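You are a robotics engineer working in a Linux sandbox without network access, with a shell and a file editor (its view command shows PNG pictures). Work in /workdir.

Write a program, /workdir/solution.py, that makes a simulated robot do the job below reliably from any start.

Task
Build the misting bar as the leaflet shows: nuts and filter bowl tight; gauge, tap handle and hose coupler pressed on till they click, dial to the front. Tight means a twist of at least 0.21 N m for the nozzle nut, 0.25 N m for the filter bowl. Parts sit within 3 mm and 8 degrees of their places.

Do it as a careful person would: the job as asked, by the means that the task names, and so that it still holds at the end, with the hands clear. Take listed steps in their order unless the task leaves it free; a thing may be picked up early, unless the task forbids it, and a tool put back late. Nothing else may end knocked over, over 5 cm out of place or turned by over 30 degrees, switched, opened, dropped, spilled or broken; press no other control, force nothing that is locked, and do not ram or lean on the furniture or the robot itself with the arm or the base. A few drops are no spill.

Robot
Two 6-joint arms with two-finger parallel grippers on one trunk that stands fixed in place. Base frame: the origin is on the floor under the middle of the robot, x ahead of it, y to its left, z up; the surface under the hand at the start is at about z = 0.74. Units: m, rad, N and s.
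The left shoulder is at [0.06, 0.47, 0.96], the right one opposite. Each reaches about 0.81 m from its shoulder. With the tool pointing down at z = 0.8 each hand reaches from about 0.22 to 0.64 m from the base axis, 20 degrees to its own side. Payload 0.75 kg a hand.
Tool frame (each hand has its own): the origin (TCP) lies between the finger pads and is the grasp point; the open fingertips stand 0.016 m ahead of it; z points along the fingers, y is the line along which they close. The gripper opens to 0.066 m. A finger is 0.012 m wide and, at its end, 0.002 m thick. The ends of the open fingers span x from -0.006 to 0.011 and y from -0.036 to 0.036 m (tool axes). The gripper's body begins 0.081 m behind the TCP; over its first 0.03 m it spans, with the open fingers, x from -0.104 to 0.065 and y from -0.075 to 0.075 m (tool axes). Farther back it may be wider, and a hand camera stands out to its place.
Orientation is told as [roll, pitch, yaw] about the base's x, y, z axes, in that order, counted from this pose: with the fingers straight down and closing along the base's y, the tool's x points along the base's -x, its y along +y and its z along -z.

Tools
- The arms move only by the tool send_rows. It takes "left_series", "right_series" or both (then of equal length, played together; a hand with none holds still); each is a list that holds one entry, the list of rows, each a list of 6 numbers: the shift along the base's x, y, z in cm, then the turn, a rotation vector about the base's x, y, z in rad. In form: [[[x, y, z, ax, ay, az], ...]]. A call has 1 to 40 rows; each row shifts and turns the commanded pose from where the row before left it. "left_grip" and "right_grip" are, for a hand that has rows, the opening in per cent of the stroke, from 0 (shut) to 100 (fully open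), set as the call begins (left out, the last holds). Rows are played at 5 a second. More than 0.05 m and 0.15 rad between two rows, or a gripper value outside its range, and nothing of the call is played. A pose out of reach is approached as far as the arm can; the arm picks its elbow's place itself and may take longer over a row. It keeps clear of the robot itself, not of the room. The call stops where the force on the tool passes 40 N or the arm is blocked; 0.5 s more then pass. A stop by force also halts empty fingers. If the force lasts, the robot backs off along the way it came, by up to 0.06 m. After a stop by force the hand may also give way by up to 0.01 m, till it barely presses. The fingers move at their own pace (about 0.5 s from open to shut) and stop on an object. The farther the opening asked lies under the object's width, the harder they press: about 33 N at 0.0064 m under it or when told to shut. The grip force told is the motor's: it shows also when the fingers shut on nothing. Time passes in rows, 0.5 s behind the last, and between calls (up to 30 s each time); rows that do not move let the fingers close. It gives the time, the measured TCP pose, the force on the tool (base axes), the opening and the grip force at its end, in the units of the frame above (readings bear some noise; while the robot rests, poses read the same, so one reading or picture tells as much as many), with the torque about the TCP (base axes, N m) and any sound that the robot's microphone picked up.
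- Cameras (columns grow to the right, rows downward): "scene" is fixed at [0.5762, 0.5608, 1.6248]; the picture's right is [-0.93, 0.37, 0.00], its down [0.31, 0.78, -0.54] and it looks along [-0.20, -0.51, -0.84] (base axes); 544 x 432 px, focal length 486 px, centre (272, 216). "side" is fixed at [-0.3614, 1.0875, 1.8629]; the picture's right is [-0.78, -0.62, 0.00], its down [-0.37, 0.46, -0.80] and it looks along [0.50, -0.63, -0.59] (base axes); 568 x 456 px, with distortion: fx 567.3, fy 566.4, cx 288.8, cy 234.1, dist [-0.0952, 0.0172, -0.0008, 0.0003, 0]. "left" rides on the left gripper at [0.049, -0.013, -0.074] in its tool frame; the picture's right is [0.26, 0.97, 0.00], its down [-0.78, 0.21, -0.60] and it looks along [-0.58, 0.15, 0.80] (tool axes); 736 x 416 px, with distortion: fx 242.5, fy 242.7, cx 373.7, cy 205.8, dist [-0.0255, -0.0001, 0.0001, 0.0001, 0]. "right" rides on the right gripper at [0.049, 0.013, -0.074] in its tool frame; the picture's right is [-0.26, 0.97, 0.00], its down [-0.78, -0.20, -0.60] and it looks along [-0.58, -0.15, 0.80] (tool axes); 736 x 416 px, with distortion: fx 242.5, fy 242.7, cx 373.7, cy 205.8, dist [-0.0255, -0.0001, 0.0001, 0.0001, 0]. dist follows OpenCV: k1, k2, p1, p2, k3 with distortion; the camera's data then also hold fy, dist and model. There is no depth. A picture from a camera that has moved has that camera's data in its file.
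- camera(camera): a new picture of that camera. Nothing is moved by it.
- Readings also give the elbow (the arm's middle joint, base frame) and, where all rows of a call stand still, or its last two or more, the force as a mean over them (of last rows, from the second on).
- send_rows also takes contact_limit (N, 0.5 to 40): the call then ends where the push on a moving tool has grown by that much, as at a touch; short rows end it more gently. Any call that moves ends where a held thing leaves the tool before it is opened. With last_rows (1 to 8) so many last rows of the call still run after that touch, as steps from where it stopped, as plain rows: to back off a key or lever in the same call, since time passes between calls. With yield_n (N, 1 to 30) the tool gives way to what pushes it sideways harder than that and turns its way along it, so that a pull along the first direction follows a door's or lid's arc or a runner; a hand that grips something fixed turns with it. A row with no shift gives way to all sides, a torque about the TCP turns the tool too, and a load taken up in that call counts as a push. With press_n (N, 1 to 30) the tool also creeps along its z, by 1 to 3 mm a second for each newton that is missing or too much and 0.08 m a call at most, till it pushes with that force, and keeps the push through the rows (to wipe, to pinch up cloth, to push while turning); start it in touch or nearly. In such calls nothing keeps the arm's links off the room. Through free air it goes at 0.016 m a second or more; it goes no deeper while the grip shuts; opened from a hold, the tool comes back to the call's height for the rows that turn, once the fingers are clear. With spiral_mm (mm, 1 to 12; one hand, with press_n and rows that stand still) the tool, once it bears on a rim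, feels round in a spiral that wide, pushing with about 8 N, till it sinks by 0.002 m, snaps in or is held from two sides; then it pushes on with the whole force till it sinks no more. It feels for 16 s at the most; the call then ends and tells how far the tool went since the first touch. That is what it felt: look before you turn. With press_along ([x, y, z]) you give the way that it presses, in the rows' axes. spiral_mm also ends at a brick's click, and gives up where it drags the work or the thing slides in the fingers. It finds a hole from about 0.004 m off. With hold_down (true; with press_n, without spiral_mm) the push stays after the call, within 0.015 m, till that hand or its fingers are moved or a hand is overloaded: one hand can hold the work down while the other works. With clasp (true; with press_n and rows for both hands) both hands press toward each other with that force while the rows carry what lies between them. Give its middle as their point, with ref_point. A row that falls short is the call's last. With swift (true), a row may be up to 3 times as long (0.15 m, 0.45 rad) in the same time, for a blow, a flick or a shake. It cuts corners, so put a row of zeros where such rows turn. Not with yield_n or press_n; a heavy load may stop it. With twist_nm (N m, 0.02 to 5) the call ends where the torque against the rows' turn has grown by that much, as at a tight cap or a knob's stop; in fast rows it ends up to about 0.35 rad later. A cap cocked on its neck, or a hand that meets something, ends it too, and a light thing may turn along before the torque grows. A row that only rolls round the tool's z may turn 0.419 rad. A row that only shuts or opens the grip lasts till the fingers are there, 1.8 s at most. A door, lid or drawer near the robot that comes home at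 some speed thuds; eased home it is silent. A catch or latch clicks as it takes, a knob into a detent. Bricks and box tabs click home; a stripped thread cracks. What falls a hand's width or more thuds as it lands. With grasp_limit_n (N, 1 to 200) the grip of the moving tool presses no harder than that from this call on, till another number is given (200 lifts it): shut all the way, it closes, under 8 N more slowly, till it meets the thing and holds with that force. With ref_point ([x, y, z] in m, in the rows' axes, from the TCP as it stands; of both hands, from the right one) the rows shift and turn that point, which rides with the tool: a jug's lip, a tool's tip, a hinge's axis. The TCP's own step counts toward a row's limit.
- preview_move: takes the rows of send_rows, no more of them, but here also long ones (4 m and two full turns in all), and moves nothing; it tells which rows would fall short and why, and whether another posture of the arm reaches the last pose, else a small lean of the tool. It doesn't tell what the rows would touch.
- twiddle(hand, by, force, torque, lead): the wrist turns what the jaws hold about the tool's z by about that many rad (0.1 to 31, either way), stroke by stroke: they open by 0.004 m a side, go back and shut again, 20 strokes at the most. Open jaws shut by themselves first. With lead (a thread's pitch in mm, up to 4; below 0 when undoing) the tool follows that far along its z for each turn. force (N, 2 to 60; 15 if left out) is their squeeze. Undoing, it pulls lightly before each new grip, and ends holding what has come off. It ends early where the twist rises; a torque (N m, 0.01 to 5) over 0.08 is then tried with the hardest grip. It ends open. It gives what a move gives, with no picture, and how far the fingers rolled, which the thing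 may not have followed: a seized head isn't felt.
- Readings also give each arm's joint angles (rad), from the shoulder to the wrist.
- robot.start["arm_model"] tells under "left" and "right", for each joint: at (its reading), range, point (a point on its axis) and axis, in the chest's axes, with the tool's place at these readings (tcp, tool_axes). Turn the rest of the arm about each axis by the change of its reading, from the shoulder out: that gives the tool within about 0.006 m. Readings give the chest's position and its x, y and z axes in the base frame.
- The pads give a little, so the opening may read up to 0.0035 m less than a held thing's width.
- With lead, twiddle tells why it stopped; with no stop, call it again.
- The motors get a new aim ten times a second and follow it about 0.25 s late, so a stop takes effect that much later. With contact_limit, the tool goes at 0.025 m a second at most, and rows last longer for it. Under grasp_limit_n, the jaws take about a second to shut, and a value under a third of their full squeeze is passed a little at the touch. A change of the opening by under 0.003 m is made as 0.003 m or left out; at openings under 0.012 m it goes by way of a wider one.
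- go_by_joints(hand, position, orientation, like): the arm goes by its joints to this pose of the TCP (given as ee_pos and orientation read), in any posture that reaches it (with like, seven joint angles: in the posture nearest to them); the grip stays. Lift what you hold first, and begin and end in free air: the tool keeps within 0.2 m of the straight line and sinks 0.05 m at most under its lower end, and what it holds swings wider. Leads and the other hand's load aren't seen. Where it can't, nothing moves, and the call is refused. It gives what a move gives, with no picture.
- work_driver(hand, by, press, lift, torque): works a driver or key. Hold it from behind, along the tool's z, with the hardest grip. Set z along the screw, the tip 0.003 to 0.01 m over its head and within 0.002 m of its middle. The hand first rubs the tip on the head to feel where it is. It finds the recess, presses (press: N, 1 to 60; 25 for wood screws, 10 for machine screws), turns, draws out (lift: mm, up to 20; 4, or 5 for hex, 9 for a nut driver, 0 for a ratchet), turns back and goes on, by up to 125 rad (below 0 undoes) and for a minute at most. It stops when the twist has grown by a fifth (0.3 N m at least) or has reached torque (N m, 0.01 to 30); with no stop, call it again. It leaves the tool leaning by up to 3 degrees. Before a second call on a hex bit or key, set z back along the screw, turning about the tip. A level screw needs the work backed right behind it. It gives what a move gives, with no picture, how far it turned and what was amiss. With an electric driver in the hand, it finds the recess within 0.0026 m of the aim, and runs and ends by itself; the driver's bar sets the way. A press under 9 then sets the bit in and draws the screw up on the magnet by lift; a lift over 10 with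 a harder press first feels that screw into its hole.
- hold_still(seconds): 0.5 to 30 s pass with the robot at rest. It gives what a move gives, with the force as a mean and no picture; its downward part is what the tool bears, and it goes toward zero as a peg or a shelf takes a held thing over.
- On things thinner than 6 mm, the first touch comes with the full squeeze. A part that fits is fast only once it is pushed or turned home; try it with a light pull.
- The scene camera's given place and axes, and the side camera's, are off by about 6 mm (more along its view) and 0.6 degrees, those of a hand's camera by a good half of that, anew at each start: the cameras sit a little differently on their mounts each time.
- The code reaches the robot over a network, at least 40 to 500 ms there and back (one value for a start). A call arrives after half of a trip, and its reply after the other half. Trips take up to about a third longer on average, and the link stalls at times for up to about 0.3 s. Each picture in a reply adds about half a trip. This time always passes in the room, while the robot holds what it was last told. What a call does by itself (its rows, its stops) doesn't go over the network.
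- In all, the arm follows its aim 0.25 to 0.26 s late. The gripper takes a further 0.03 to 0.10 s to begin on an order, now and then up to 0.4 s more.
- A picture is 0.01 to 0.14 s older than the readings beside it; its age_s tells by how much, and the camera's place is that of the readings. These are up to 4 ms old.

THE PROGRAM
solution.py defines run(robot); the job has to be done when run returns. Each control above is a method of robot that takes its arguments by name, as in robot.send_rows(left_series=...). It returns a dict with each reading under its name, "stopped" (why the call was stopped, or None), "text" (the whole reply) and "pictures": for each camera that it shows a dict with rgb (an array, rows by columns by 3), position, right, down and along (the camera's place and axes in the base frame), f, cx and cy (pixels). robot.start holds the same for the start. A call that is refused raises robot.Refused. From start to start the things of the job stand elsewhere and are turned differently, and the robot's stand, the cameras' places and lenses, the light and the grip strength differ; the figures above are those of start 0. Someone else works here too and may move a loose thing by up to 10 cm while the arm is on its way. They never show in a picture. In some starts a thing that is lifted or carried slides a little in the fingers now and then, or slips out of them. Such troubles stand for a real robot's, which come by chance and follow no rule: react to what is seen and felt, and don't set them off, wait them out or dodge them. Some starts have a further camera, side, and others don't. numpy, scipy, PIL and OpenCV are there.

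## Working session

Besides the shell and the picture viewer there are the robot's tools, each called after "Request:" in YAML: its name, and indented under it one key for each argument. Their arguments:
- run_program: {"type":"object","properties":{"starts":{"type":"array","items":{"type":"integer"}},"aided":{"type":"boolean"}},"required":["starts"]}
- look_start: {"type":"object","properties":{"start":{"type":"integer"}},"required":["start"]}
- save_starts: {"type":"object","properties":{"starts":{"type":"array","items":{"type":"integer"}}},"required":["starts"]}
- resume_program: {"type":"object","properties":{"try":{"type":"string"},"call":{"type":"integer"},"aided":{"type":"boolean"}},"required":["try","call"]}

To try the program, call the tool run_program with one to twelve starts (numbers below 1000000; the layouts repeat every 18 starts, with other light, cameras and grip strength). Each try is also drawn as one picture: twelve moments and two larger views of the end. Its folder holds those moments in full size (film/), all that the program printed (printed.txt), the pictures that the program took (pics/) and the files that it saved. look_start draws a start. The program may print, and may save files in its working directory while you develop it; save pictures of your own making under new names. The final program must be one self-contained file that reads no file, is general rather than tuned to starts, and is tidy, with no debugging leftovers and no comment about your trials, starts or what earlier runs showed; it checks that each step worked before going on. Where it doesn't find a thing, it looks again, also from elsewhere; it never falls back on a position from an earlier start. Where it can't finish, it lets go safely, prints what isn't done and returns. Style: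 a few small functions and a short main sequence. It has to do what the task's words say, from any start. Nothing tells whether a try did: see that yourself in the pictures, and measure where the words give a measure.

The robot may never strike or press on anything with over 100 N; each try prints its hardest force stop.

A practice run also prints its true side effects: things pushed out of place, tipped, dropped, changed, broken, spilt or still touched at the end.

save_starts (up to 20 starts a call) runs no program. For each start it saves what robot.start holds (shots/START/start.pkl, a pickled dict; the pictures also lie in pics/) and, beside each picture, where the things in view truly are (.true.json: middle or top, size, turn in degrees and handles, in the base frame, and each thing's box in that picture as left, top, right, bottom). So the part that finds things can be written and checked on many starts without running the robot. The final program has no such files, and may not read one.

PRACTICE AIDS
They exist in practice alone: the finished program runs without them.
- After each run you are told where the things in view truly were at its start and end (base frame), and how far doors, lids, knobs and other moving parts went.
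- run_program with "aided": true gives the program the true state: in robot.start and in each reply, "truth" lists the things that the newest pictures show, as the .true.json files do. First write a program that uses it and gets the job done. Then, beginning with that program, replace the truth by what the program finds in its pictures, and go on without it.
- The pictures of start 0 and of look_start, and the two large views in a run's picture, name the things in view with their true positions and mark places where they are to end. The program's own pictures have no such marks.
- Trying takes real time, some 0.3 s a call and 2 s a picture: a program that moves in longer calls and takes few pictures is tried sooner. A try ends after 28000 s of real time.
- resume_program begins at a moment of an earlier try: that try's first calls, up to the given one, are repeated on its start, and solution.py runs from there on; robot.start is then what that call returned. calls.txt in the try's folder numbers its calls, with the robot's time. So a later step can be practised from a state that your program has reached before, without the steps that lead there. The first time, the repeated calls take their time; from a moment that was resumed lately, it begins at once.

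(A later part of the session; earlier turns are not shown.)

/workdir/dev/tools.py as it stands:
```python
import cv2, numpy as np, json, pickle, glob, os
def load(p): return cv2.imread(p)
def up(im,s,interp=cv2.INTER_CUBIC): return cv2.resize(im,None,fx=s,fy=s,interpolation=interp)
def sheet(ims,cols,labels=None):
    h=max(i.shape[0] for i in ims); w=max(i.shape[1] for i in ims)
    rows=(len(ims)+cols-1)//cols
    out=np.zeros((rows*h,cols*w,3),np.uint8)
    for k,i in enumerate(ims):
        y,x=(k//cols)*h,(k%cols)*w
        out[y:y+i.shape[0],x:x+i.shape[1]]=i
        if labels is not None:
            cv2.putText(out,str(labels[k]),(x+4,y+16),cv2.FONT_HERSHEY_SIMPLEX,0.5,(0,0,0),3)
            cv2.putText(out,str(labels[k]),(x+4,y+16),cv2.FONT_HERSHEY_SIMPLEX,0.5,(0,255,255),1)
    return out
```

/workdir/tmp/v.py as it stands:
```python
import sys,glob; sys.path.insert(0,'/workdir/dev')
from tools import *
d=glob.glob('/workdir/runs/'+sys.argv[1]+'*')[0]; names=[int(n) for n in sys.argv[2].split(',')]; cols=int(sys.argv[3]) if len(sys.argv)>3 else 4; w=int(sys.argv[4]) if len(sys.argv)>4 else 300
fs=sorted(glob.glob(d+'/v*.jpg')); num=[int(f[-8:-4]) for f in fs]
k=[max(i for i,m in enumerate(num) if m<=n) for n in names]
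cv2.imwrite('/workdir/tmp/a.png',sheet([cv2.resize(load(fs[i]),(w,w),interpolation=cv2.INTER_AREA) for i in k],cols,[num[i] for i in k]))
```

```bash
cd /workdir; grep -v -e found -e turned runs/025_start0/notes.txt | cut -c1-190
```

```text
11 survey right [np.float64(0.76), np.float64(0.75), np.float64(0.61), np.float64(0.58), np.float64(0.73)] [ 0.1 -0.1  0.   2.3  0.1 -0.9]
22 survey left [np.float64(0.82), np.float64(0.77), np.float64(0.7), np.float64(0.7), np.float64(0.76)] [-0.   0.  -0.1 -2.4 -2.5  4.7]
22 bands ['orange nozzle', 'blue nozzle', 'orange nozzle', 'blue nozzle'] cpu 70
22 == STEP 0 tip strainer real 219 cpu 70
22 tip strainer direct left cost 0.2 lean 12 w [18.9] [-154.8 338.8 0.0] tilt 0 dir -92 yaw -30 -> [0.0 211.8 40.5] tilt 0 dir 0 yaw -30
36    in hand [-2.5 -0.3 2.8 -1.5 2.5 0.8]
50    sunk, left [1.1]
53    sighted 0.75 True [0.1 0.1 1.2 1.8 -4.5 -0.0] z [41.1]
53 == STEP 1 tip strainer real 298 cpu 91
53 tip strainer direct left cost 1.0 lean 34 w [18.9] [21.4 307.3 3.4] tilt 48 dir 94 yaw 94 -> [-0.7 154.2 40.5] tilt 0 dir 133 yaw -45
65    in hand [0.5 0.2 0.5 -0.4 -1.6 0.3]
79    sunk, left [1.1]
82    sighted 0.77 True [-0.1 0.0 1.3 -1.1 -4.2 0.0] z [41.2]
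82 == STEP 2 tip strainer real 355 cpu 102
82 tip strainer direct left cost 1.1 lean 34 w [18.9] [-111.2 306.6 3.6] tilt 49 dir 80 yaw 80 -> [-0.7 96.3 40.5] tilt 0 dir 95 yaw -45
96    in hand [0.8 -0.1 -0.2 2.6 1.0 -1.8]
108    sunk, left [2.9]
111    sighted 0.74 True [0.1 0.1 1.6 2.6 -7.0 -0.0] z [41.5]
111 == STEP 3 tip strainer real 392 cpu 107
111 tip strainer direct left cost 2.7 lean 42 w [18.9] [102.4 274.0 0.0] tilt 0 dir -172 yaw -45 -> [-0.6 37.9 40.5] tilt 0 dir 103 yaw -45
125    in hand [-0.2 -0.5 -0.3 5.6 1.6 -5.0]
134    sunk, left [16.2]
138    in hand [0.1 -0.0 -0.1 2.4 2.9 -2.1]
145    sunk, left [16.8]
149    in hand [-0.0 0.1 0.2 0.5 4.3 -0.3]
163    sunk, left [1.3]
166    sighted 0.76 True [-0.2 0.0 1.2 -0.6 -5.3 0.0] z [41.1]
166 == STEP 4 orange nozzle real 436 cpu 110
166 orange nozzle direct left cost 0.2 lean 12 w [12.9] [-184.0 292.0 0.0] tilt 0 dir 153 yaw -45 -> [-0.6 212.4 62.6] tilt 0 dir 106 yaw -30
179    in hand [-1.6 0.3 -0.6 8.4 12.5 -4.3]
187    sunk, left [0.4]
190    sighted 0.58 True [0.6 -0.4 2.1 -1.9 -11.8 0.0] z [64.2]
190 == STEP 5 blue nozzle real 478 cpu 123
190 blue nozzle direct left cost 0.5 lean 24 w [12.9] [46.2 378.0 0.0] tilt 0 dir 138 yaw -15 -> [-0.6 154.0 62.6] tilt 0 dir 99 yaw -45
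204    in hand [-0.8 -0.5 -0.9 4.8 1.7 -2.2]
213    sunk, left [0.8]
216    sighted 0.49 True [-0.2 -0.6 1.2 2.1 -7.3 -0.0] z [63.3]
216 == STEP 6 orange nozzle real 511 cpu 134
216 orange nozzle direct left cost 1.5 lean 34 w [12.9] [-167.9 237.8 0.0] tilt 0 dir -87 yaw -150 -> [-0.5 96.2 62.6] tilt 0 dir 98 yaw -45
228 SETBACK the left arm was stopped: stopped in row 7 (left hand): the held thing left the tool; the commanded pose is now the measured one
235    sighted 0.00 0.0 [0.0 0.0 0.0 -0.0 0.0 -0.0] z [62.1]
235 orange nozzle direct left cost 1.8 lean 34 w [12.9] [-166.3 237.7 0.0] tilt 0 dir -173 yaw -105 -> [-0.8 95.9 62.6] tilt 0 dir 95 yaw 150
249    in hand [0.2 0.7 -0.4 2.8 -2.9 1.8]
255    sunk, left [1.3]
258    sighted 0.65 True [0.9 -0.1 2.8 17.7 -2.4 -0.0] z [64.9]
258 == STEP 7 blue nozzle real 565 cpu 146
258 blue nozzle direct left cost 2.9 lean 42 w [12.9] [-113.9 233.8 0.0] tilt 0 dir -120 yaw 45 -> [-0.2 38.3 62.6] tilt 0 dir 90 yaw -45
270    in hand [0.4 0.1 -0.1 1.4 -0.1 -1.3]
276    sunk, left [2.1]
279    sighted 0.64 True [0.4 -0.5 1.6 -1.4 -8.8 -0.0] z [63.7]
279 == STEP 8 nozzle nut real 600 cpu 152
279 nozzle nut direct left cost 0.2 lean 12 w [31.0] [-4.8 402.3 0.0] tilt 0 dir -158 yaw -15 -> [-0.6 212.5 55.5] tilt 0 dir 95 yaw -30
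292    in hand [-0.2 1.4 -1.1 1.1 -0.5 -0.2]
309    sunk, left [0.3]
312    sighted 0.73 True [0.3 -0.4 0.2 -7.7 4.4 0.0] z [55.7]
312 screw left lean 12 yaws 0.63 -1.88
401    sighted 0.75 True [0.6 -0.2 -0.6 3.4 -14.2 -0.0] z [50.2]
401 == STEP 9 nozzle nut real 943 cpu 182
401 nozzle nut direct left cost 0.5 lean 24 w [31.0] [93.7 392.4 0.0] tilt 0 dir 142 yaw -15 -> [-29.9 154.5 55.5] tilt 0 dir 93 yaw -40
417    in hand [-1.3 -1.8 -1.3 0.8 -1.8 -0.4]
434    sunk, left [0.4]
437    sighted 0.73 True [-0.0 0.0 0.8 0.5 -12.0 -0.0] z [56.3]
437 screw left lean 12 yaws 0.21 -1.68
556    sighted 0.81 True [0.5 -0.1 -0.4 1.9 -13.3 -0.0] z [50.4]
556 == STEP 10 nozzle nut real 1263 cpu 206
556 nozzle nut direct left cost 0.9 lean 24 w [31.0] [-64.7 402.2 0.0] tilt 0 dir -157 yaw -45 -> [-35.8 96.6 55.5] tilt 0 dir 129 yaw -39
572    in hand [-2.6 0.6 -0.1 -2.7 -8.9 1.2]
590    sunk, left [2.2]
593    sighted 0.72 True [0.5 -0.3 0.5 -8.5 -23.3 -0.0] z [56.0]
593 screw left lean 34 yaws 0.10 -1.68
728    sighted 0.68 True [0.2 0.3 0.0 7.7 -7.9 -0.0] z [51.0]
728 == STEP 11 nozzle nut real 1574 cpu 224
728 nozzle nut direct left cost 1.6 lean 34 w [31.0] [-112.9 436.3 0.0] tilt 0 dir -150 yaw -135 -> [-48.9 49.2 55.5] tilt 0 dir 140 yaw -50
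741    in hand [-1.0 0.3 -0.0 -0.8 -3.6 0.5]
759    sunk, left [0.8]
762    sighted 0.71 True [0.1 0.1 1.0 2.7 2.7 -0.0] z [56.5]
762 screw right lean 24 yaws 1.88 -0.31
844    sighted 0.83 True [0.4 0.7 -0.5 20.7 -8.6 0.0] z [50.3]
844 == STEP 12 sealing ring real 1824 cpu 236
844 sealing ring direct right cost 0.1 lean 0 w [4.0] [-29.9 -300.0 9.6] tilt 0 dir -20 yaw 0 -> [-47.4 -26.4 63.5] tilt 0 dir 135 yaw 88
856    in hand [0.2 0.6 0.7 -1.4 0.7 2.6]
862    sunk, left [-3.4]
865    sighted 0.90 True [0.6 -0.0 0.0 -11.7 -7.0 -0.0] z [47.1]
865 == STEP 13 filter screen real 1857 cpu 240
865 filter screen direct right cost 0.1 lean 12 w [25.0] [38.7 -482.5 -7.5] tilt 0 dir -1 yaw -1 -> [-47.1 -26.3 46.8] tilt 0 dir 136 yaw 43
880    in hand [-2.0 -0.5 -1.4 3.7 -9.5 -0.8]
892    sunk, left [1.0]
895    sighted 0.72 True [-0.5 -0.9 0.2 -29.1 19.9 -0.0] z [46.4]
895 == STEP 14 filter bowl real 1893 cpu 248
895 filter bowl direct right cost 0.1 lean 12 w [46.2] [92.7 -274.9 0.0] tilt 0 dir 167 yaw 14 -> [-47.1 -26.0 57.5] tilt 0 dir 137 yaw 43
909    in hand [-1.9 0.8 -0.3 0.8 -4.4 -0.2]
927    sunk, left [-0.8]
930    sighted 0.63 True [0.6 0.5 0.0 18.0 -20.8 -0.0] z [57.3]
930 screw right lean 0 yaws 2.72 -2.09
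982    sighted 0.61 True [0.5 0.1 0.0 7.6 -11.2 0.0] z [51.9]
982 == STEP 15 gauge real 2055 cpu 259
982 gauge direct right cost 0.0 lean 0 w [41.4] [-30.2 -385.0 3.8] tilt 0 dir 180 yaw -0 -> [-31.5 -94.6 44.0] tilt 0 dir 138 yaw 13
995    in hand [-0.4 -0.3 1.2 -1.1 -5.1 2.5]
1002    sunk, left [10.4]
1006    in hand [-0.1 -0.0 0.1 -0.0 -1.0 -0.4]
1014    sunk, left [10.4]
1018    in hand [0.1 -0.0 -0.0 -0.0 1.1 0.9]
1025    sunk, left [10.2]
1029    in hand [0.2 0.0 -0.0 -0.0 6.3 -0.1]
1032    sunk, left [10.2]
1036    in hand [0.1 -0.0 -0.0 -0.0 2.1 0.7]
1040    sunk, left [10.4]
1043    in hand [0.1 0.0 -0.0 -0.0 3.4 -0.0]
1050    sunk, left [10.3]
1054    in hand [-0.0 0.0 0.0 0.0 -0.3 -0.7]
1062    sunk, left [10.0]
1065    in hand [0.4 -0.0 -0.1 -0.1 9.8 0.7]
1072    sunk, left [10.4]
1076    in hand [0.2 0.0 -0.0 0.0 3.9 0.1]
1084    sunk, left [10.1]
1085 SETBACK the gauge does not go in
1101 gauge detour right cost 5.5 lean 57 w [41.4] [-103.1 -352.9 13.0] tilt 92 dir -19 yaw 161 -> [-29.9 -385.2 3.7] tilt 0 dir 0 yaw -90
1106 SETBACK the gauge is not where it was seen
1113 gauge detour right cost 32.3 lean 103 w [41.4] [-36.0 -396.0 13.7] tilt 93 dir 130 yaw -50 -> [-135.8 -129.7 10.8] tilt 90 dir -140 yaw 40
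1126    in hand [1.3 -0.1 -2.3 0.2 31.2 -4.7]
1129 SETBACK the gauge does not get down
1148 gauge detour right cost 7.9 lean 42 w [41.4] [-58.0 -411.3 11.6] tilt 91 dir 103 yaw -77 -> [-29.9 -385.2 3.7] tilt 0 dir 0 yaw -60
1162    in hand [0.4 -0.0 -0.8 -0.7 -2.9 0.7]
1173 gauge direct right cost 0.3 lean 12 w [41.4] [-29.2 -385.4 3.4] tilt 1 dir 125 yaw -60 -> [-32.0 -94.3 44.0] tilt 0 dir 138 yaw 13
1186    in hand [0.5 0.1 0.3 -0.5 4.8 -3.5]
1197    sunk, left [-0.8]
1200    sighted 0.86 True [-0.1 -0.0 0.0 1.0 0.1 -2.2] z [43.3]
1218    sighted 0.77 True [-0.1 -0.0 -0.1 4.7 -1.6 -6.1] z [42.0]
1218 == STEP 16 tap handle real 2307 cpu 293
1218 tap handle detour right cost 6.9 lean 57 w [43.3] [-112.1 -322.0 8.2] tilt 99 dir 89 yaw -91 -> [-160.5 -147.2 1.5] tilt 14 dir -80 yaw 100
1231    in hand [0.1 0.1 -0.9 -0.9 -3.5 0.1]
1239 tap handle direct right cost 0.1 lean 0 w [9.0] [-161.4 -149.4 0.1] tilt 1 dir -125 yaw -80 -> [-19.8 -149.1 50.5] tilt 0 dir 138 yaw 13
1252    in hand [0.6 -0.3 0.0 -5.4 0.9 5.7]
1261    sunk, left [0.2]
1264    sighted 0.36 True [-0.6 0.1 -0.8 -1.5 -9.0 9.4] z [47.9]
1280    sighted 0.53 True [0.0 -0.1 -1.6 -10.3 32.9 13.9] z [47.1]
1280 == STEP 17 hose coupler real 2376 cpu 305
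1280 hose coupler direct right cost 0.0 lean 0 w [28.0] [-114.8 -380.0 0.0] tilt 0 dir 82 yaw -0 -> [-7.8 -201.7 46.0] tilt 0 dir 138 yaw 58
1292    in hand [0.8 -0.1 -0.7 9.8 3.7 -0.0]
1302    sunk, left [0.7]
1305    sighted 0.58 True [0.5 0.1 0.0 -2.6 -8.0 0.0] z [45.2]
1319    sighted 0.52 True [0.3 0.0 0.0 2.3 1.7 -0.0] z [44.4]
1323 END True real 2436 cpu 316
```

View /workdir/runs/025_start0/film.png

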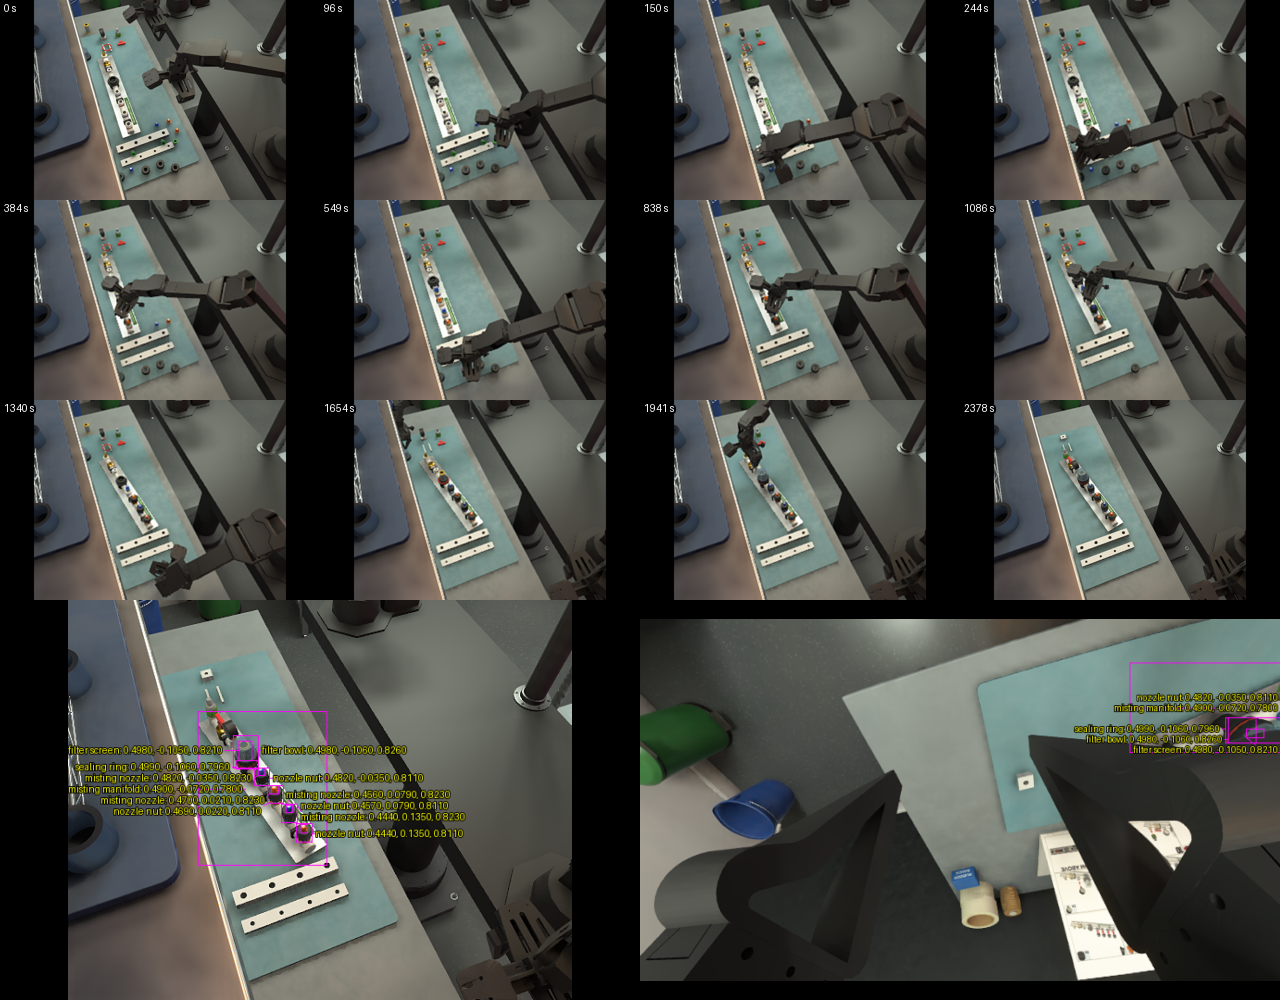

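```bash
cd /workdir; awk '$1>=312 && $1<=350' runs/025_start0/trace.txt | cut -c1-170; grep turned runs/025_start0/notes.txt | cut -c1-40 | tr '\n' ';'
```

```text
312    look bar 0.71 362 [-1.0 0.5] [-0.4] cam 0.78
312    fit nozzle nut share 0.73 gain 0.61 good 0.77 [0.3 -0.4 0.2] [-8 4 0]
312    fit nozzle nut share 0.73 gain 0.62 good 0.78 [0.3 -0.5 4.8] [-8 6 0]
312 ##    sighted 0.73 True [0.3 -0.4 0.2 -7.7 4.4 0.0] z [55.7]
312 ## screw left lean 12 yaws 0.63 -1.88
313 l 19  e [0.7 1.6 -2.4] [0 3 2] z 99.9 w 46.1 F [-0.3 0.4 1.1] T [0.03 0.08 0.03] 
314 l 3  e [-0.1 2.9 -3.8] [2 4 6] z 83.3 w 46.1 F [0.8 -0.6 1.1] T [0.04 0.03 0.02] 
315 l 1  e [-0.7 0.7 0.8] [-0 3 0] z 78.7 w 46.1 F [5.1 -2.9 -0.3] T [0.01 0.00 -0.02] 
316    look bar 0.65 133 [-1.5 -0.6] [-4.5] cam 0.82
317 l 1  e [-1.2 -0.9 -1.2] [-4 4 -3] z 68.7 w 46.1 F [-0.6 0.7 0.4] T [0.04 0.00 0.00] 
318 l 1  e [0.4 0.2 2.3] [-3 -1 -3] z 65.2 w 46.1 F [-3.6 2.3 0.5] T [-0.01 -0.05 -0.03] 
319 l 1  e [2.4 -1.1 7.1] [-4 -10 -3] z 60.4 w 46.1 F [3.0 -1.8 -0.2] T [0.06 0.03 0.03] 
320 l 1  e [1.1 -1.7 4.1] [-7 -10 -1] z 63.4 w 46.1 F [-2.8 1.5 -0.8] T [-0.01 0.02 -0.03] 
321 l 2  e [0.2 -0.6 2.0] [-6 -5 1] z 65.5 w 28.3 F [-3.6 2.5 -0.2] T [-0.10 -0.03 -0.02] 
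322 l 1 p8 e [1.5 -1.1 2.6] [-7 -9 2] z 64.9 w 28.3 F [2.8 -2.4 1.6] T [-0.01 0.02 0.03] 
323 l 23 p8 e [0.9 -0.8 0.3] [-1 -17 0] z 67.2 w 28.3 F [-5.4 3.1 0.2] T [0.04 0.00 0.01] 
323 ##    turned 2.51 False 0.00
324 l 2  e [0.9 -0.7 0.2] [-1 -17 -2] z 67.3 w 46.3 F [-5.0 3.2 0.1] T [-0.01 -0.11 0.01] 
325 l 23  e [-1.7 1.2 -8.2] [3 5 5] z 74.9 w 46.3 F [-5.2 4.1 0.3] T [-0.04 -0.07 -0.04] 
326    look bar 0.62 134 [-0.7 0.1] [2.7] cam 0.82
327 l 1  e [-1.4 0.7 -2.5] [3 5 3] z 69.2 w 46.3 F [6.5 -4.9 -1.0] T [-0.01 0.04 -0.01] 
328 l 1  e [-0.6 0.6 -1.9] [4 5 3] z 68.6 w 46.3 F [6.3 -5.7 -0.3] T [0.02 0.09 0.00] 
329 l 1  e [0.2 0.3 -1.4] [2 4 2] z 68.1 w 46.3 F [6.1 -5.3 -1.5] T [0.02 0.08 0.03] 
330 l 2  e [0.3 0.0 -1.6] [1 3 2] z 68.3 w 28.1 F [4.2 -3.4 -0.0] T [-0.06 0.04 0.03] 
331 l 1 p8 e [0.4 -0.2 -1.7] [1 8 4] z 68.4 w 28.1 F [2.9 -2.9 13.3] T [0.02 0.23 0.02] 
332 l 23 p8 e [2.9 -0.2 -1.0] [-0 -14 2] z 67.7 w 28.2 F [-10.0 6.3 9.1] T [-0.06 -0.23 0.07] 
332 ##    turned 2.52 False 0.00
333 l 2  e [2.6 -1.8 8.5] [-5 -21 2] z 58.2 w 46.1 F [-4.1 2.4 2.5] T [0.07 0.05 0.01] 
334 l 23  e [0.6 0.0 0.1] [1 0 -1] z 65.8 w 46.1 F [-4.5 5.0 -0.5] T [-0.05 -0.06 -0.04] 
335    look bar 0.59 143 [-2.6 -0.0] [9.3] cam 0.78
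336 l 1  e [0.1 -0.2 1.3] [-1 -2 -4] z 64.6 w 46.1 F [6.7 -6.3 -0.8] T [0.01 0.05 0.01] 
337 l 2  e [1.8 -0.1 0.7] [-4 -3 -10] z 65.2 w 28.5 F [2.1 -1.7 -2.8] T [-0.14 -0.23 0.03] 
338 l 1 p8 e [1.9 -0.4 0.7] [-3 -1 -4] z 65.2 w 28.5 F [-2.9 2.0 8.9] T [-0.01 0.04 0.08] 
339 l 23 p8 e [4.7 -0.5 1.5] [-4 -19 -1] z 64.4 w 28.3 F [-10.8 7.0 7.9] T [0.00 -0.07 0.05] 
339 ##    turned 2.51 False 0.00
340 l 2  e [3.1 -2.9 7.8] [-6 -25 -2] z 58.1 w 46.4 F [-6.4 4.0 1.8] T [0.04 0.01 -0.02] 
341 l 23  e [0.5 -0.2 -0.4] [1 0 1] z 65.5 w 46.4 F [-4.9 4.4 -0.2] T [-0.06 -0.07 -0.01] 
342    look bar 0.57 144 [-5.0 0.1] [21.9] cam 0.78
343 l 1  e [-1.0 -0.5 -0.3] [-1 2 1] z 65.4 w 46.4 F [6.4 -5.8 -0.9] T [0.02 0.11 0.03] 
344 l 2  e [-0.8 -0.7 -0.5] [-2 0 -3] z 65.6 w 28.9 F [3.0 -2.5 -0.2] T [-0.11 -0.07 -0.04] 
345 l 1 p8 e [-0.8 -0.9 -0.6] [-3 5 -3] z 65.7 w 28.9 F [1.8 -2.2 13.0] T [0.06 0.23 0.03] 
346 l 23 p8 e [3.3 0.8 0.1] [-0 -11 1] z 65.0 w 28.9 F [-8.8 5.4 7.2] T [0.09 -0.18 0.02] 
346 ##    turned 2.51 False 0.00
347 l 2  e [2.9 -2.1 8.4] [-4 -24 1] z 56.7 w 45.8 F [-6.3 3.8 1.8] T [0.03 -0.03 0.02] 
348 l 23  e [0.0 -0.1 0.2] [1 2 2] z 64.1 w 45.8 F [-5.6 4.8 1.3] T [-0.07 -0.02 -0.01] 
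349    look bar 0.62 148 [-6.5 0.0] [28.7] cam 0.76
350 l 1  e [-0.7 0.4 1.1] [-2 2 1] z 63.2 w 45.8 F [5.1 -5.2 -0.9] T [-0.04 0.00 -0.01] 
323    turned 2.51 False 0.00;332    turned 2.52 False 0.00;339    turned 2.51 False 0.00;346    turned 2.51 False 0.00;353    turned 2.52 False 0.00;361    turned 2.51 False 0.00;369    turned 2.52 False 0.00;376    turned 2.51 False 0.00;383    turned 1.60 True 0.00;398    turned 0.56 False 0.49;448    turned 1.84 False 0.00;458    turned 1.85 False 0.00;468    turned 1.85 False 0.00;478    turned 1.85 False 0.00;488    turned 1.84 False 0.00;498    turned 1.85 False 0.00;508    turned 1.84 False 0.00;518    turned 1.85 False 0.00;528    turned 1.85 False 0.00;538    turned 1.73 True 0.00;553    turned 0.56 False 0.52;604    turned 1.78 False 0.00;614    turned 1.78 False 0.00;624    turned 1.78 False 0.00;634    turned 1.78 False 0.00;644    turned 1.78 False 0.00;653    turned 1.78 False 0.00;663    turned 1.78 False 0.00;673    turned 1.78 False 0.00;683    turned 1.77 False 0.00;693    turned 1.78 False 0.00;703    turned 0.86 True 0.00;725    turned 1.08 False 0.47;772    turned 2.20 False 0.00;779    turned 2.20 False 0.00;787    turned 2.20 False 0.00;794    turned 2.20 False 0.00;801    turned 2.20 False 0.00;808    turned 2.20 False 0.00;815    turned 2.20 False 0.00;822    turned 2.20 False 0.00;829    turned 1.36 True 0.00;841    turned 0.42 False 0.53;939    turned 4.81 False 0.00;948    turned 4.81 False 0.00;960    turned 4.81 False 0.00;968    turned 4.58 True 0.00;979    turned 0.09 False 0.55;
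```

```bash
cd /workdir; awk '($1>=990 && $1<=1008) || ($1>=1183 && $1<=1219)' runs/025_start0/trace.txt | cut -c1-170; python tmp/v.py 025_start0 995,1006,1076,1186 4 400
```

```text
990 r 2  e [0.4 0.2 0.3] [-1 -0 0] z 46.0 w 40.3 F [0.2 0.2 3.6] T [0.13 0.03 -0.02] 
991 r 4  e [1.5 -0.0 2.7] [-2 0 -3] z 78.3 w 40.3 F [0.5 -0.9 -3.1] T [0.03 -0.07 0.00] 
992 r 18  e [0.9 -0.6 1.4] [6 -0 -1] z 107.4 w 40.0 F [1.5 1.7 0.6] T [-0.03 0.07 0.02] 
993 r 1  e [0.9 -0.4 1.2] [4 -0 -1] z 103.5 w 40.0 F [0.6 0.9 0.9] T [-0.04 0.06 -0.02] 
994 r 1  e [0.4 0.6 1.4] [5 -0 -3] z 103.3 w 40.0 F [-3.9 -2.5 -0.8] T [-0.01 -0.05 0.00] 
995    look bar 0.62 247 [-54.9 8.3] [221.9] cam 0.70
995    fit gauge share 0.79 gain 0.38 good 0.69 [0.5 -0.2 -1.2] [2 -5 -2]
995    fit gauge share 0.79 gain 0.38 good 0.69 [0.5 -0.1 -1.3] [4 -5 -3]
995    fit gauge share 0.79 gain 0.38 good 0.69 [0.5 -0.1 -1.3] [4 -5 -3]
995 ##    in hand [-0.4 -0.3 1.2 -1.1 -5.1 2.5]
996 r 1  e [-1.5 -0.8 -1.9] [-4 9 -0] z 102.9 w 40.0 F [-0.9 -0.6 0.3] T [-0.09 0.08 -0.02] 
997 r 1  e [0.9 0.2 2.3] [-2 1 0] z 98.6 w 40.0 F [1.5 1.1 0.2] T [-0.07 0.06 0.00] 
998 r 1  e [1.2 0.1 0.6] [2 -8 0] z 100.4 w 40.0 F [-4.7 -3.1 0.3] T [0.04 -0.07 -0.02] 
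999 r 1  e [-0.3 0.8 0.5] [-0 -4 1] z 100.4 w 40.0 F [-2.7 -1.8 -0.1] T [-0.06 0.11 -0.02] 
1000 r 1  e [-0.8 0.5 -0.2] [-1 -2 1] z 101.1 w 40.0 F [-3.5 -2.5 -0.1] T [-0.05 0.04 -0.02] 
1001 r 3  e [-0.9 -0.3 0.6] [0 3 3] z 97.8 w 40.0 F [1.6 0.9 3.9] T [0.08 -0.07 -0.01] 
1002 r 3  e [-1.0 -0.3 -2.0] [0 3 1] z 97.8 w 40.0 F [1.1 0.9 6.0] T [-0.07 0.12 -0.01] 
1002 ##    sunk, left [10.4]
1003 r 1  e [-1.6 -1.1 -3.6] [-1 8 -5] z 104.6 w 40.0 F [5.8 3.8 -1.2] T [-0.04 0.09 -0.01] 
1004 r 1  e [-1.9 -1.3 -3.1] [-4 14 -5] z 109.0 w 40.0 F [3.1 2.1 -1.4] T [0.08 -0.10 0.02] 
1005 r 1  e [-0.1 -0.9 -3.0] [-3 5 -1] z 109.0 w 40.0 F [5.2 3.6 -0.9] T [0.02 -0.03 0.00] 
1006    look bar 0.65 270 [-55.1 8.2] [220.7] cam 0.71
1006    fit gauge share 0.81 gain 0.39 good 0.71 [0.1 0.0 -0.1] [0 -1 0]
1006    fit gauge share 0.81 gain 0.39 good 0.71 [0.1 0.0 -0.1] [0 -1 0]
1006    fit gauge share 0.81 gain 0.39 good 0.71 [0.1 0.0 -0.1] [0 -1 0]
1006 ##    in hand [-0.1 -0.0 0.1 -0.0 -1.0 -0.4]
1007 r 1  e [1.8 0.6 1.9] [2 -5 3] z 99.1 w 40.0 F [-0.3 0.1 0.0] T [-0.05 0.06 -0.01] 
1008 r 1  e [1.7 1.3 2.6] [4 -7 1] z 98.4 w 40.0 F [-4.5 -4.4 -1.4] T [0.04 -0.09 0.04] 
1183 r 4  e [1.3 -0.1 2.2] [-1 -6 -0] z 78.7 w 40.3 F [-0.3 0.0 -2.5] T [0.02 -0.12 0.06] 
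1184 r 28  e [-0.3 -0.0 0.6] [9 5 -4] z 108.2 w 40.3 F [0.3 0.5 1.3] T [-0.03 0.10 -0.01] 
1185 r 1  e [-0.4 0.1 0.2] [9 5 -4] z 104.6 w 40.3 F [1.1 0.9 1.5] T [-0.06 0.09 -0.02] 
1186    look bar 0.57 289 [-54.7 8.0] [220.0] cam 0.67
1186    fit gauge share 0.78 gain 0.42 good 0.73 [-0.4 0.0 -0.4] [-1 5 4]
1186    fit gauge share 0.79 gain 0.43 good 0.73 [-0.4 -0.2 -0.4] [-6 4 4]
1186    fit gauge share 0.79 gain 0.43 good 0.73 [-0.4 -0.2 -0.4] [-6 4 5]
1186 ##    in hand [0.5 0.1 0.3 -0.5 4.8 -3.5]
1187 r 1  e [-1.1 -0.1 0.0] [5 4 -5] z 100.2 w 40.3 F [0.3 1.4 -0.2] T [-0.05 0.10 -0.02] 
1188 r 1  e [0.7 0.8 3.6] [0 -2 -3] z 96.6 w 40.3 F [1.0 0.7 0.1] T [-0.08 0.03 0.00] 
1189 r 1  e [0.5 0.4 1.3] [3 -5 1] z 99.0 w 40.3 F [-3.0 -2.0 0.1] T [0.05 -0.09 0.02] 
1190 r 1  e [-1.4 -1.3 -1.7] [-6 6 4] z 102.0 w 40.3 F [1.7 1.3 -3.1] T [0.02 -0.02 -0.02] 
1191 r 1  e [0.7 0.8 -0.5] [1 3 1] z 100.7 w 40.3 F [5.3 3.5 -0.9] T [0.02 0.07 -0.07] 
1192 r 3  e [1.7 0.8 1.4] [3 -3 -6] z 96.3 w 40.3 F [-0.9 -0.7 0.8] T [0.07 -0.10 0.02] 
1193 r 3  e [1.0 0.4 -0.3] [3 -1 1] z 95.3 w 40.3 F [-1.7 -0.7 3.0] T [0.08 -0.04 -0.02] 
1194 r 3  e [0.5 -0.1 0.8] [3 -5 1] z 91.6 w 40.3 F [-0.9 -0.2 1.3] T [0.04 0.01 -0.02] 
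1195 r 3  e [0.1 -0.1 1.0] [0 1 -0] z 88.8 w 40.3 F [0.1 1.0 1.0] T [-0.03 0.10 0.02] 
1196 r 3  e [0.0 0.1 0.1] [-1 5 -0] z 87.1 w 40.3 F [-0.1 1.4 0.9] T [0.00 0.11 -0.04] 
1197 r 3  e [0.1 -0.4 -1.2] [-2 5 -0] z 85.9 w 40.3 F [-0.3 0.6 1.3] T [-0.03 0.13 -0.03] 
1197 ##    sunk, left [-0.8]
1198 r 2  e [-0.0 0.9 1.2] [0 2 2] z 83.5 w 56.3 F [-0.9 -0.7 1.3] T [0.03 0.00 -0.02] 
1199 r 4  e [-0.4 -0.1 0.1] [-1 0 -3] z 118.9 w 56.3 F [-0.6 -0.6 -1.7] T [0.06 -0.08 0.08] 
1200    look bar 0.58 254 [-54.7 8.0] [220.8] cam 0.70
1200    fit gauge share 0.86 gain 0.47 good 0.85 [-0.1 -0.0 -0.7] [1 0 -2]
1200    fit gauge share 0.86 gain 0.47 good 0.85 [-0.1 -0.0 1.2] [1 0 -2]
1200 ##    sighted 0.86 True [-0.1 -0.0 0.0 1.0 0.1 -2.2] z [43.3]
1201 r 10  e [-1.3 -0.2 -1.6] [-8 2 -3] z 132.8 w 56.3 F [0.2 0.2 1.8] T [-0.08 0.06 -0.02] 
1202 r 2  e [-0.9 -0.1 0.7] [-8 -1 -3] z 130.5 w 0.0 F [0.5 0.4 1.1] T [0.01 0.09 0.02] 
1203 r 3  e [-0.9 -0.2 -2.0] [-10 1 -4] z 119.2 w 0.0 F [1.0 0.0 1.3] T [0.00 0.05 -0.02] 
1204 r 1  e [-1.0 -0.2 -0.2] [-10 1 -1] z 117.4 w 0.0 F [0.6 -0.3 1.6] T [0.02 0.05 0.00] 
1205 r 3  e [-0.1 -0.1 -0.7] [-1 0 -2] z 115.9 w 0.0 F [0.5 0.1 1.3] T [0.00 0.04 0.01] 
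1206 r 3  e [-0.1 0.0 -0.2] [-1 0 -1] z 113.4 w 0.0 F [0.8 0.7 1.2] T [-0.05 0.08 -0.02] 
1207 r 3  e [-0.2 -0.1 -0.4] [-1 0 -1] z 111.6 w 0.0 F [1.2 0.2 1.1] T [0.04 0.11 -0.03] 
1208 r 4 p10 e [-0.3 -0.2 0.5] [-1 4 1] z 110.6 w 0.0 F [1.0 0.3 12.6] T [0.02 0.04 -0.01] 
1209 r 4 p15 e [-0.5 -0.3 0.6] [-1 8 1] z 110.5 w 0.0 F [3.1 2.0 15.2] T [-0.02 0.11 -0.01] 
1210 r 4 p20 e [0.2 0.2 0.4] [1 5 1] z 110.7 w 0.0 F [-1.0 -0.8 10.2] T [0.07 -0.10 0.02] 
1211 r 4 p25 e [0.5 0.3 0.4] [2 4 1] z 110.7 w 0.0 F [1.9 1.2 7.7] T [0.03 0.04 -0.01] 
1212 r 4 p30 e [0.9 0.6 0.4] [3 2 1] z 110.7 w 0.0 F [0.5 0.3 9.0] T [0.04 -0.13 -0.02] 
1213 r 4 p35 e [0.9 0.6 0.6] [-1 6 5] z 110.5 w 0.0 F [4.5 3.2 14.2] T [-0.04 0.06 -0.03] 
1214 r 4 p40 e [1.0 0.7 0.7] [-1 5 5] z 110.4 w 0.0 F [2.5 1.3 15.2] T [0.04 -0.01 -0.02] 
1215 r 4 p45 e [1.6 1.5 1.4] [3 2 6] z 109.7 w 0.0 F [2.6 1.4 16.3] T [0.04 -0.07 -0.01] heard: snap
1216 r 4  e [0.2 0.5 1.6] [4 0 6] z 129.5 w 0.0 F [0.2 -0.8 -2.7] T [0.04 -0.04 0.02] 
1217 r 2  e [-0.7 0.1 -0.4] [1 3 6] z 131.5 w 40.0 F [-0.1 -0.2 -1.8] T [0.03 -0.05 0.00] 
1218    look bar 0.73 375 [-54.8 8.0] [221.4] cam 0.78
1218    fit gauge share 0.76 gain 0.63 good 0.91 [-0.1 -0.0 -1.9] [5 -2 -6]
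1218    fit gauge share 0.77 gain 0.63 good 0.91 [-0.1 -0.0 -0.1] [5 -2 -6]
1218 ##    sighted 0.77 True [-0.1 -0.0 -0.1 4.7 -1.6 -6.1] z [42.0]
1218 ## == STEP 16 tap handle real 2307 cpu 293
1218 ## tap handle detour right cost 6.9 lean 57 w [43.3] [-112.1 -322.0 8.2] tilt 99 dir 89 yaw -91 -> [-160.5 -147.2 1.5] tilt 14 dir -80 yaw 100
1219 r 31  e [0.8 -0.1 0.4] [1 -20 11] z 41.6 w 58.0 F [0.5 0.2 1.4] T [-0.03 0.03 -0.02] 
```

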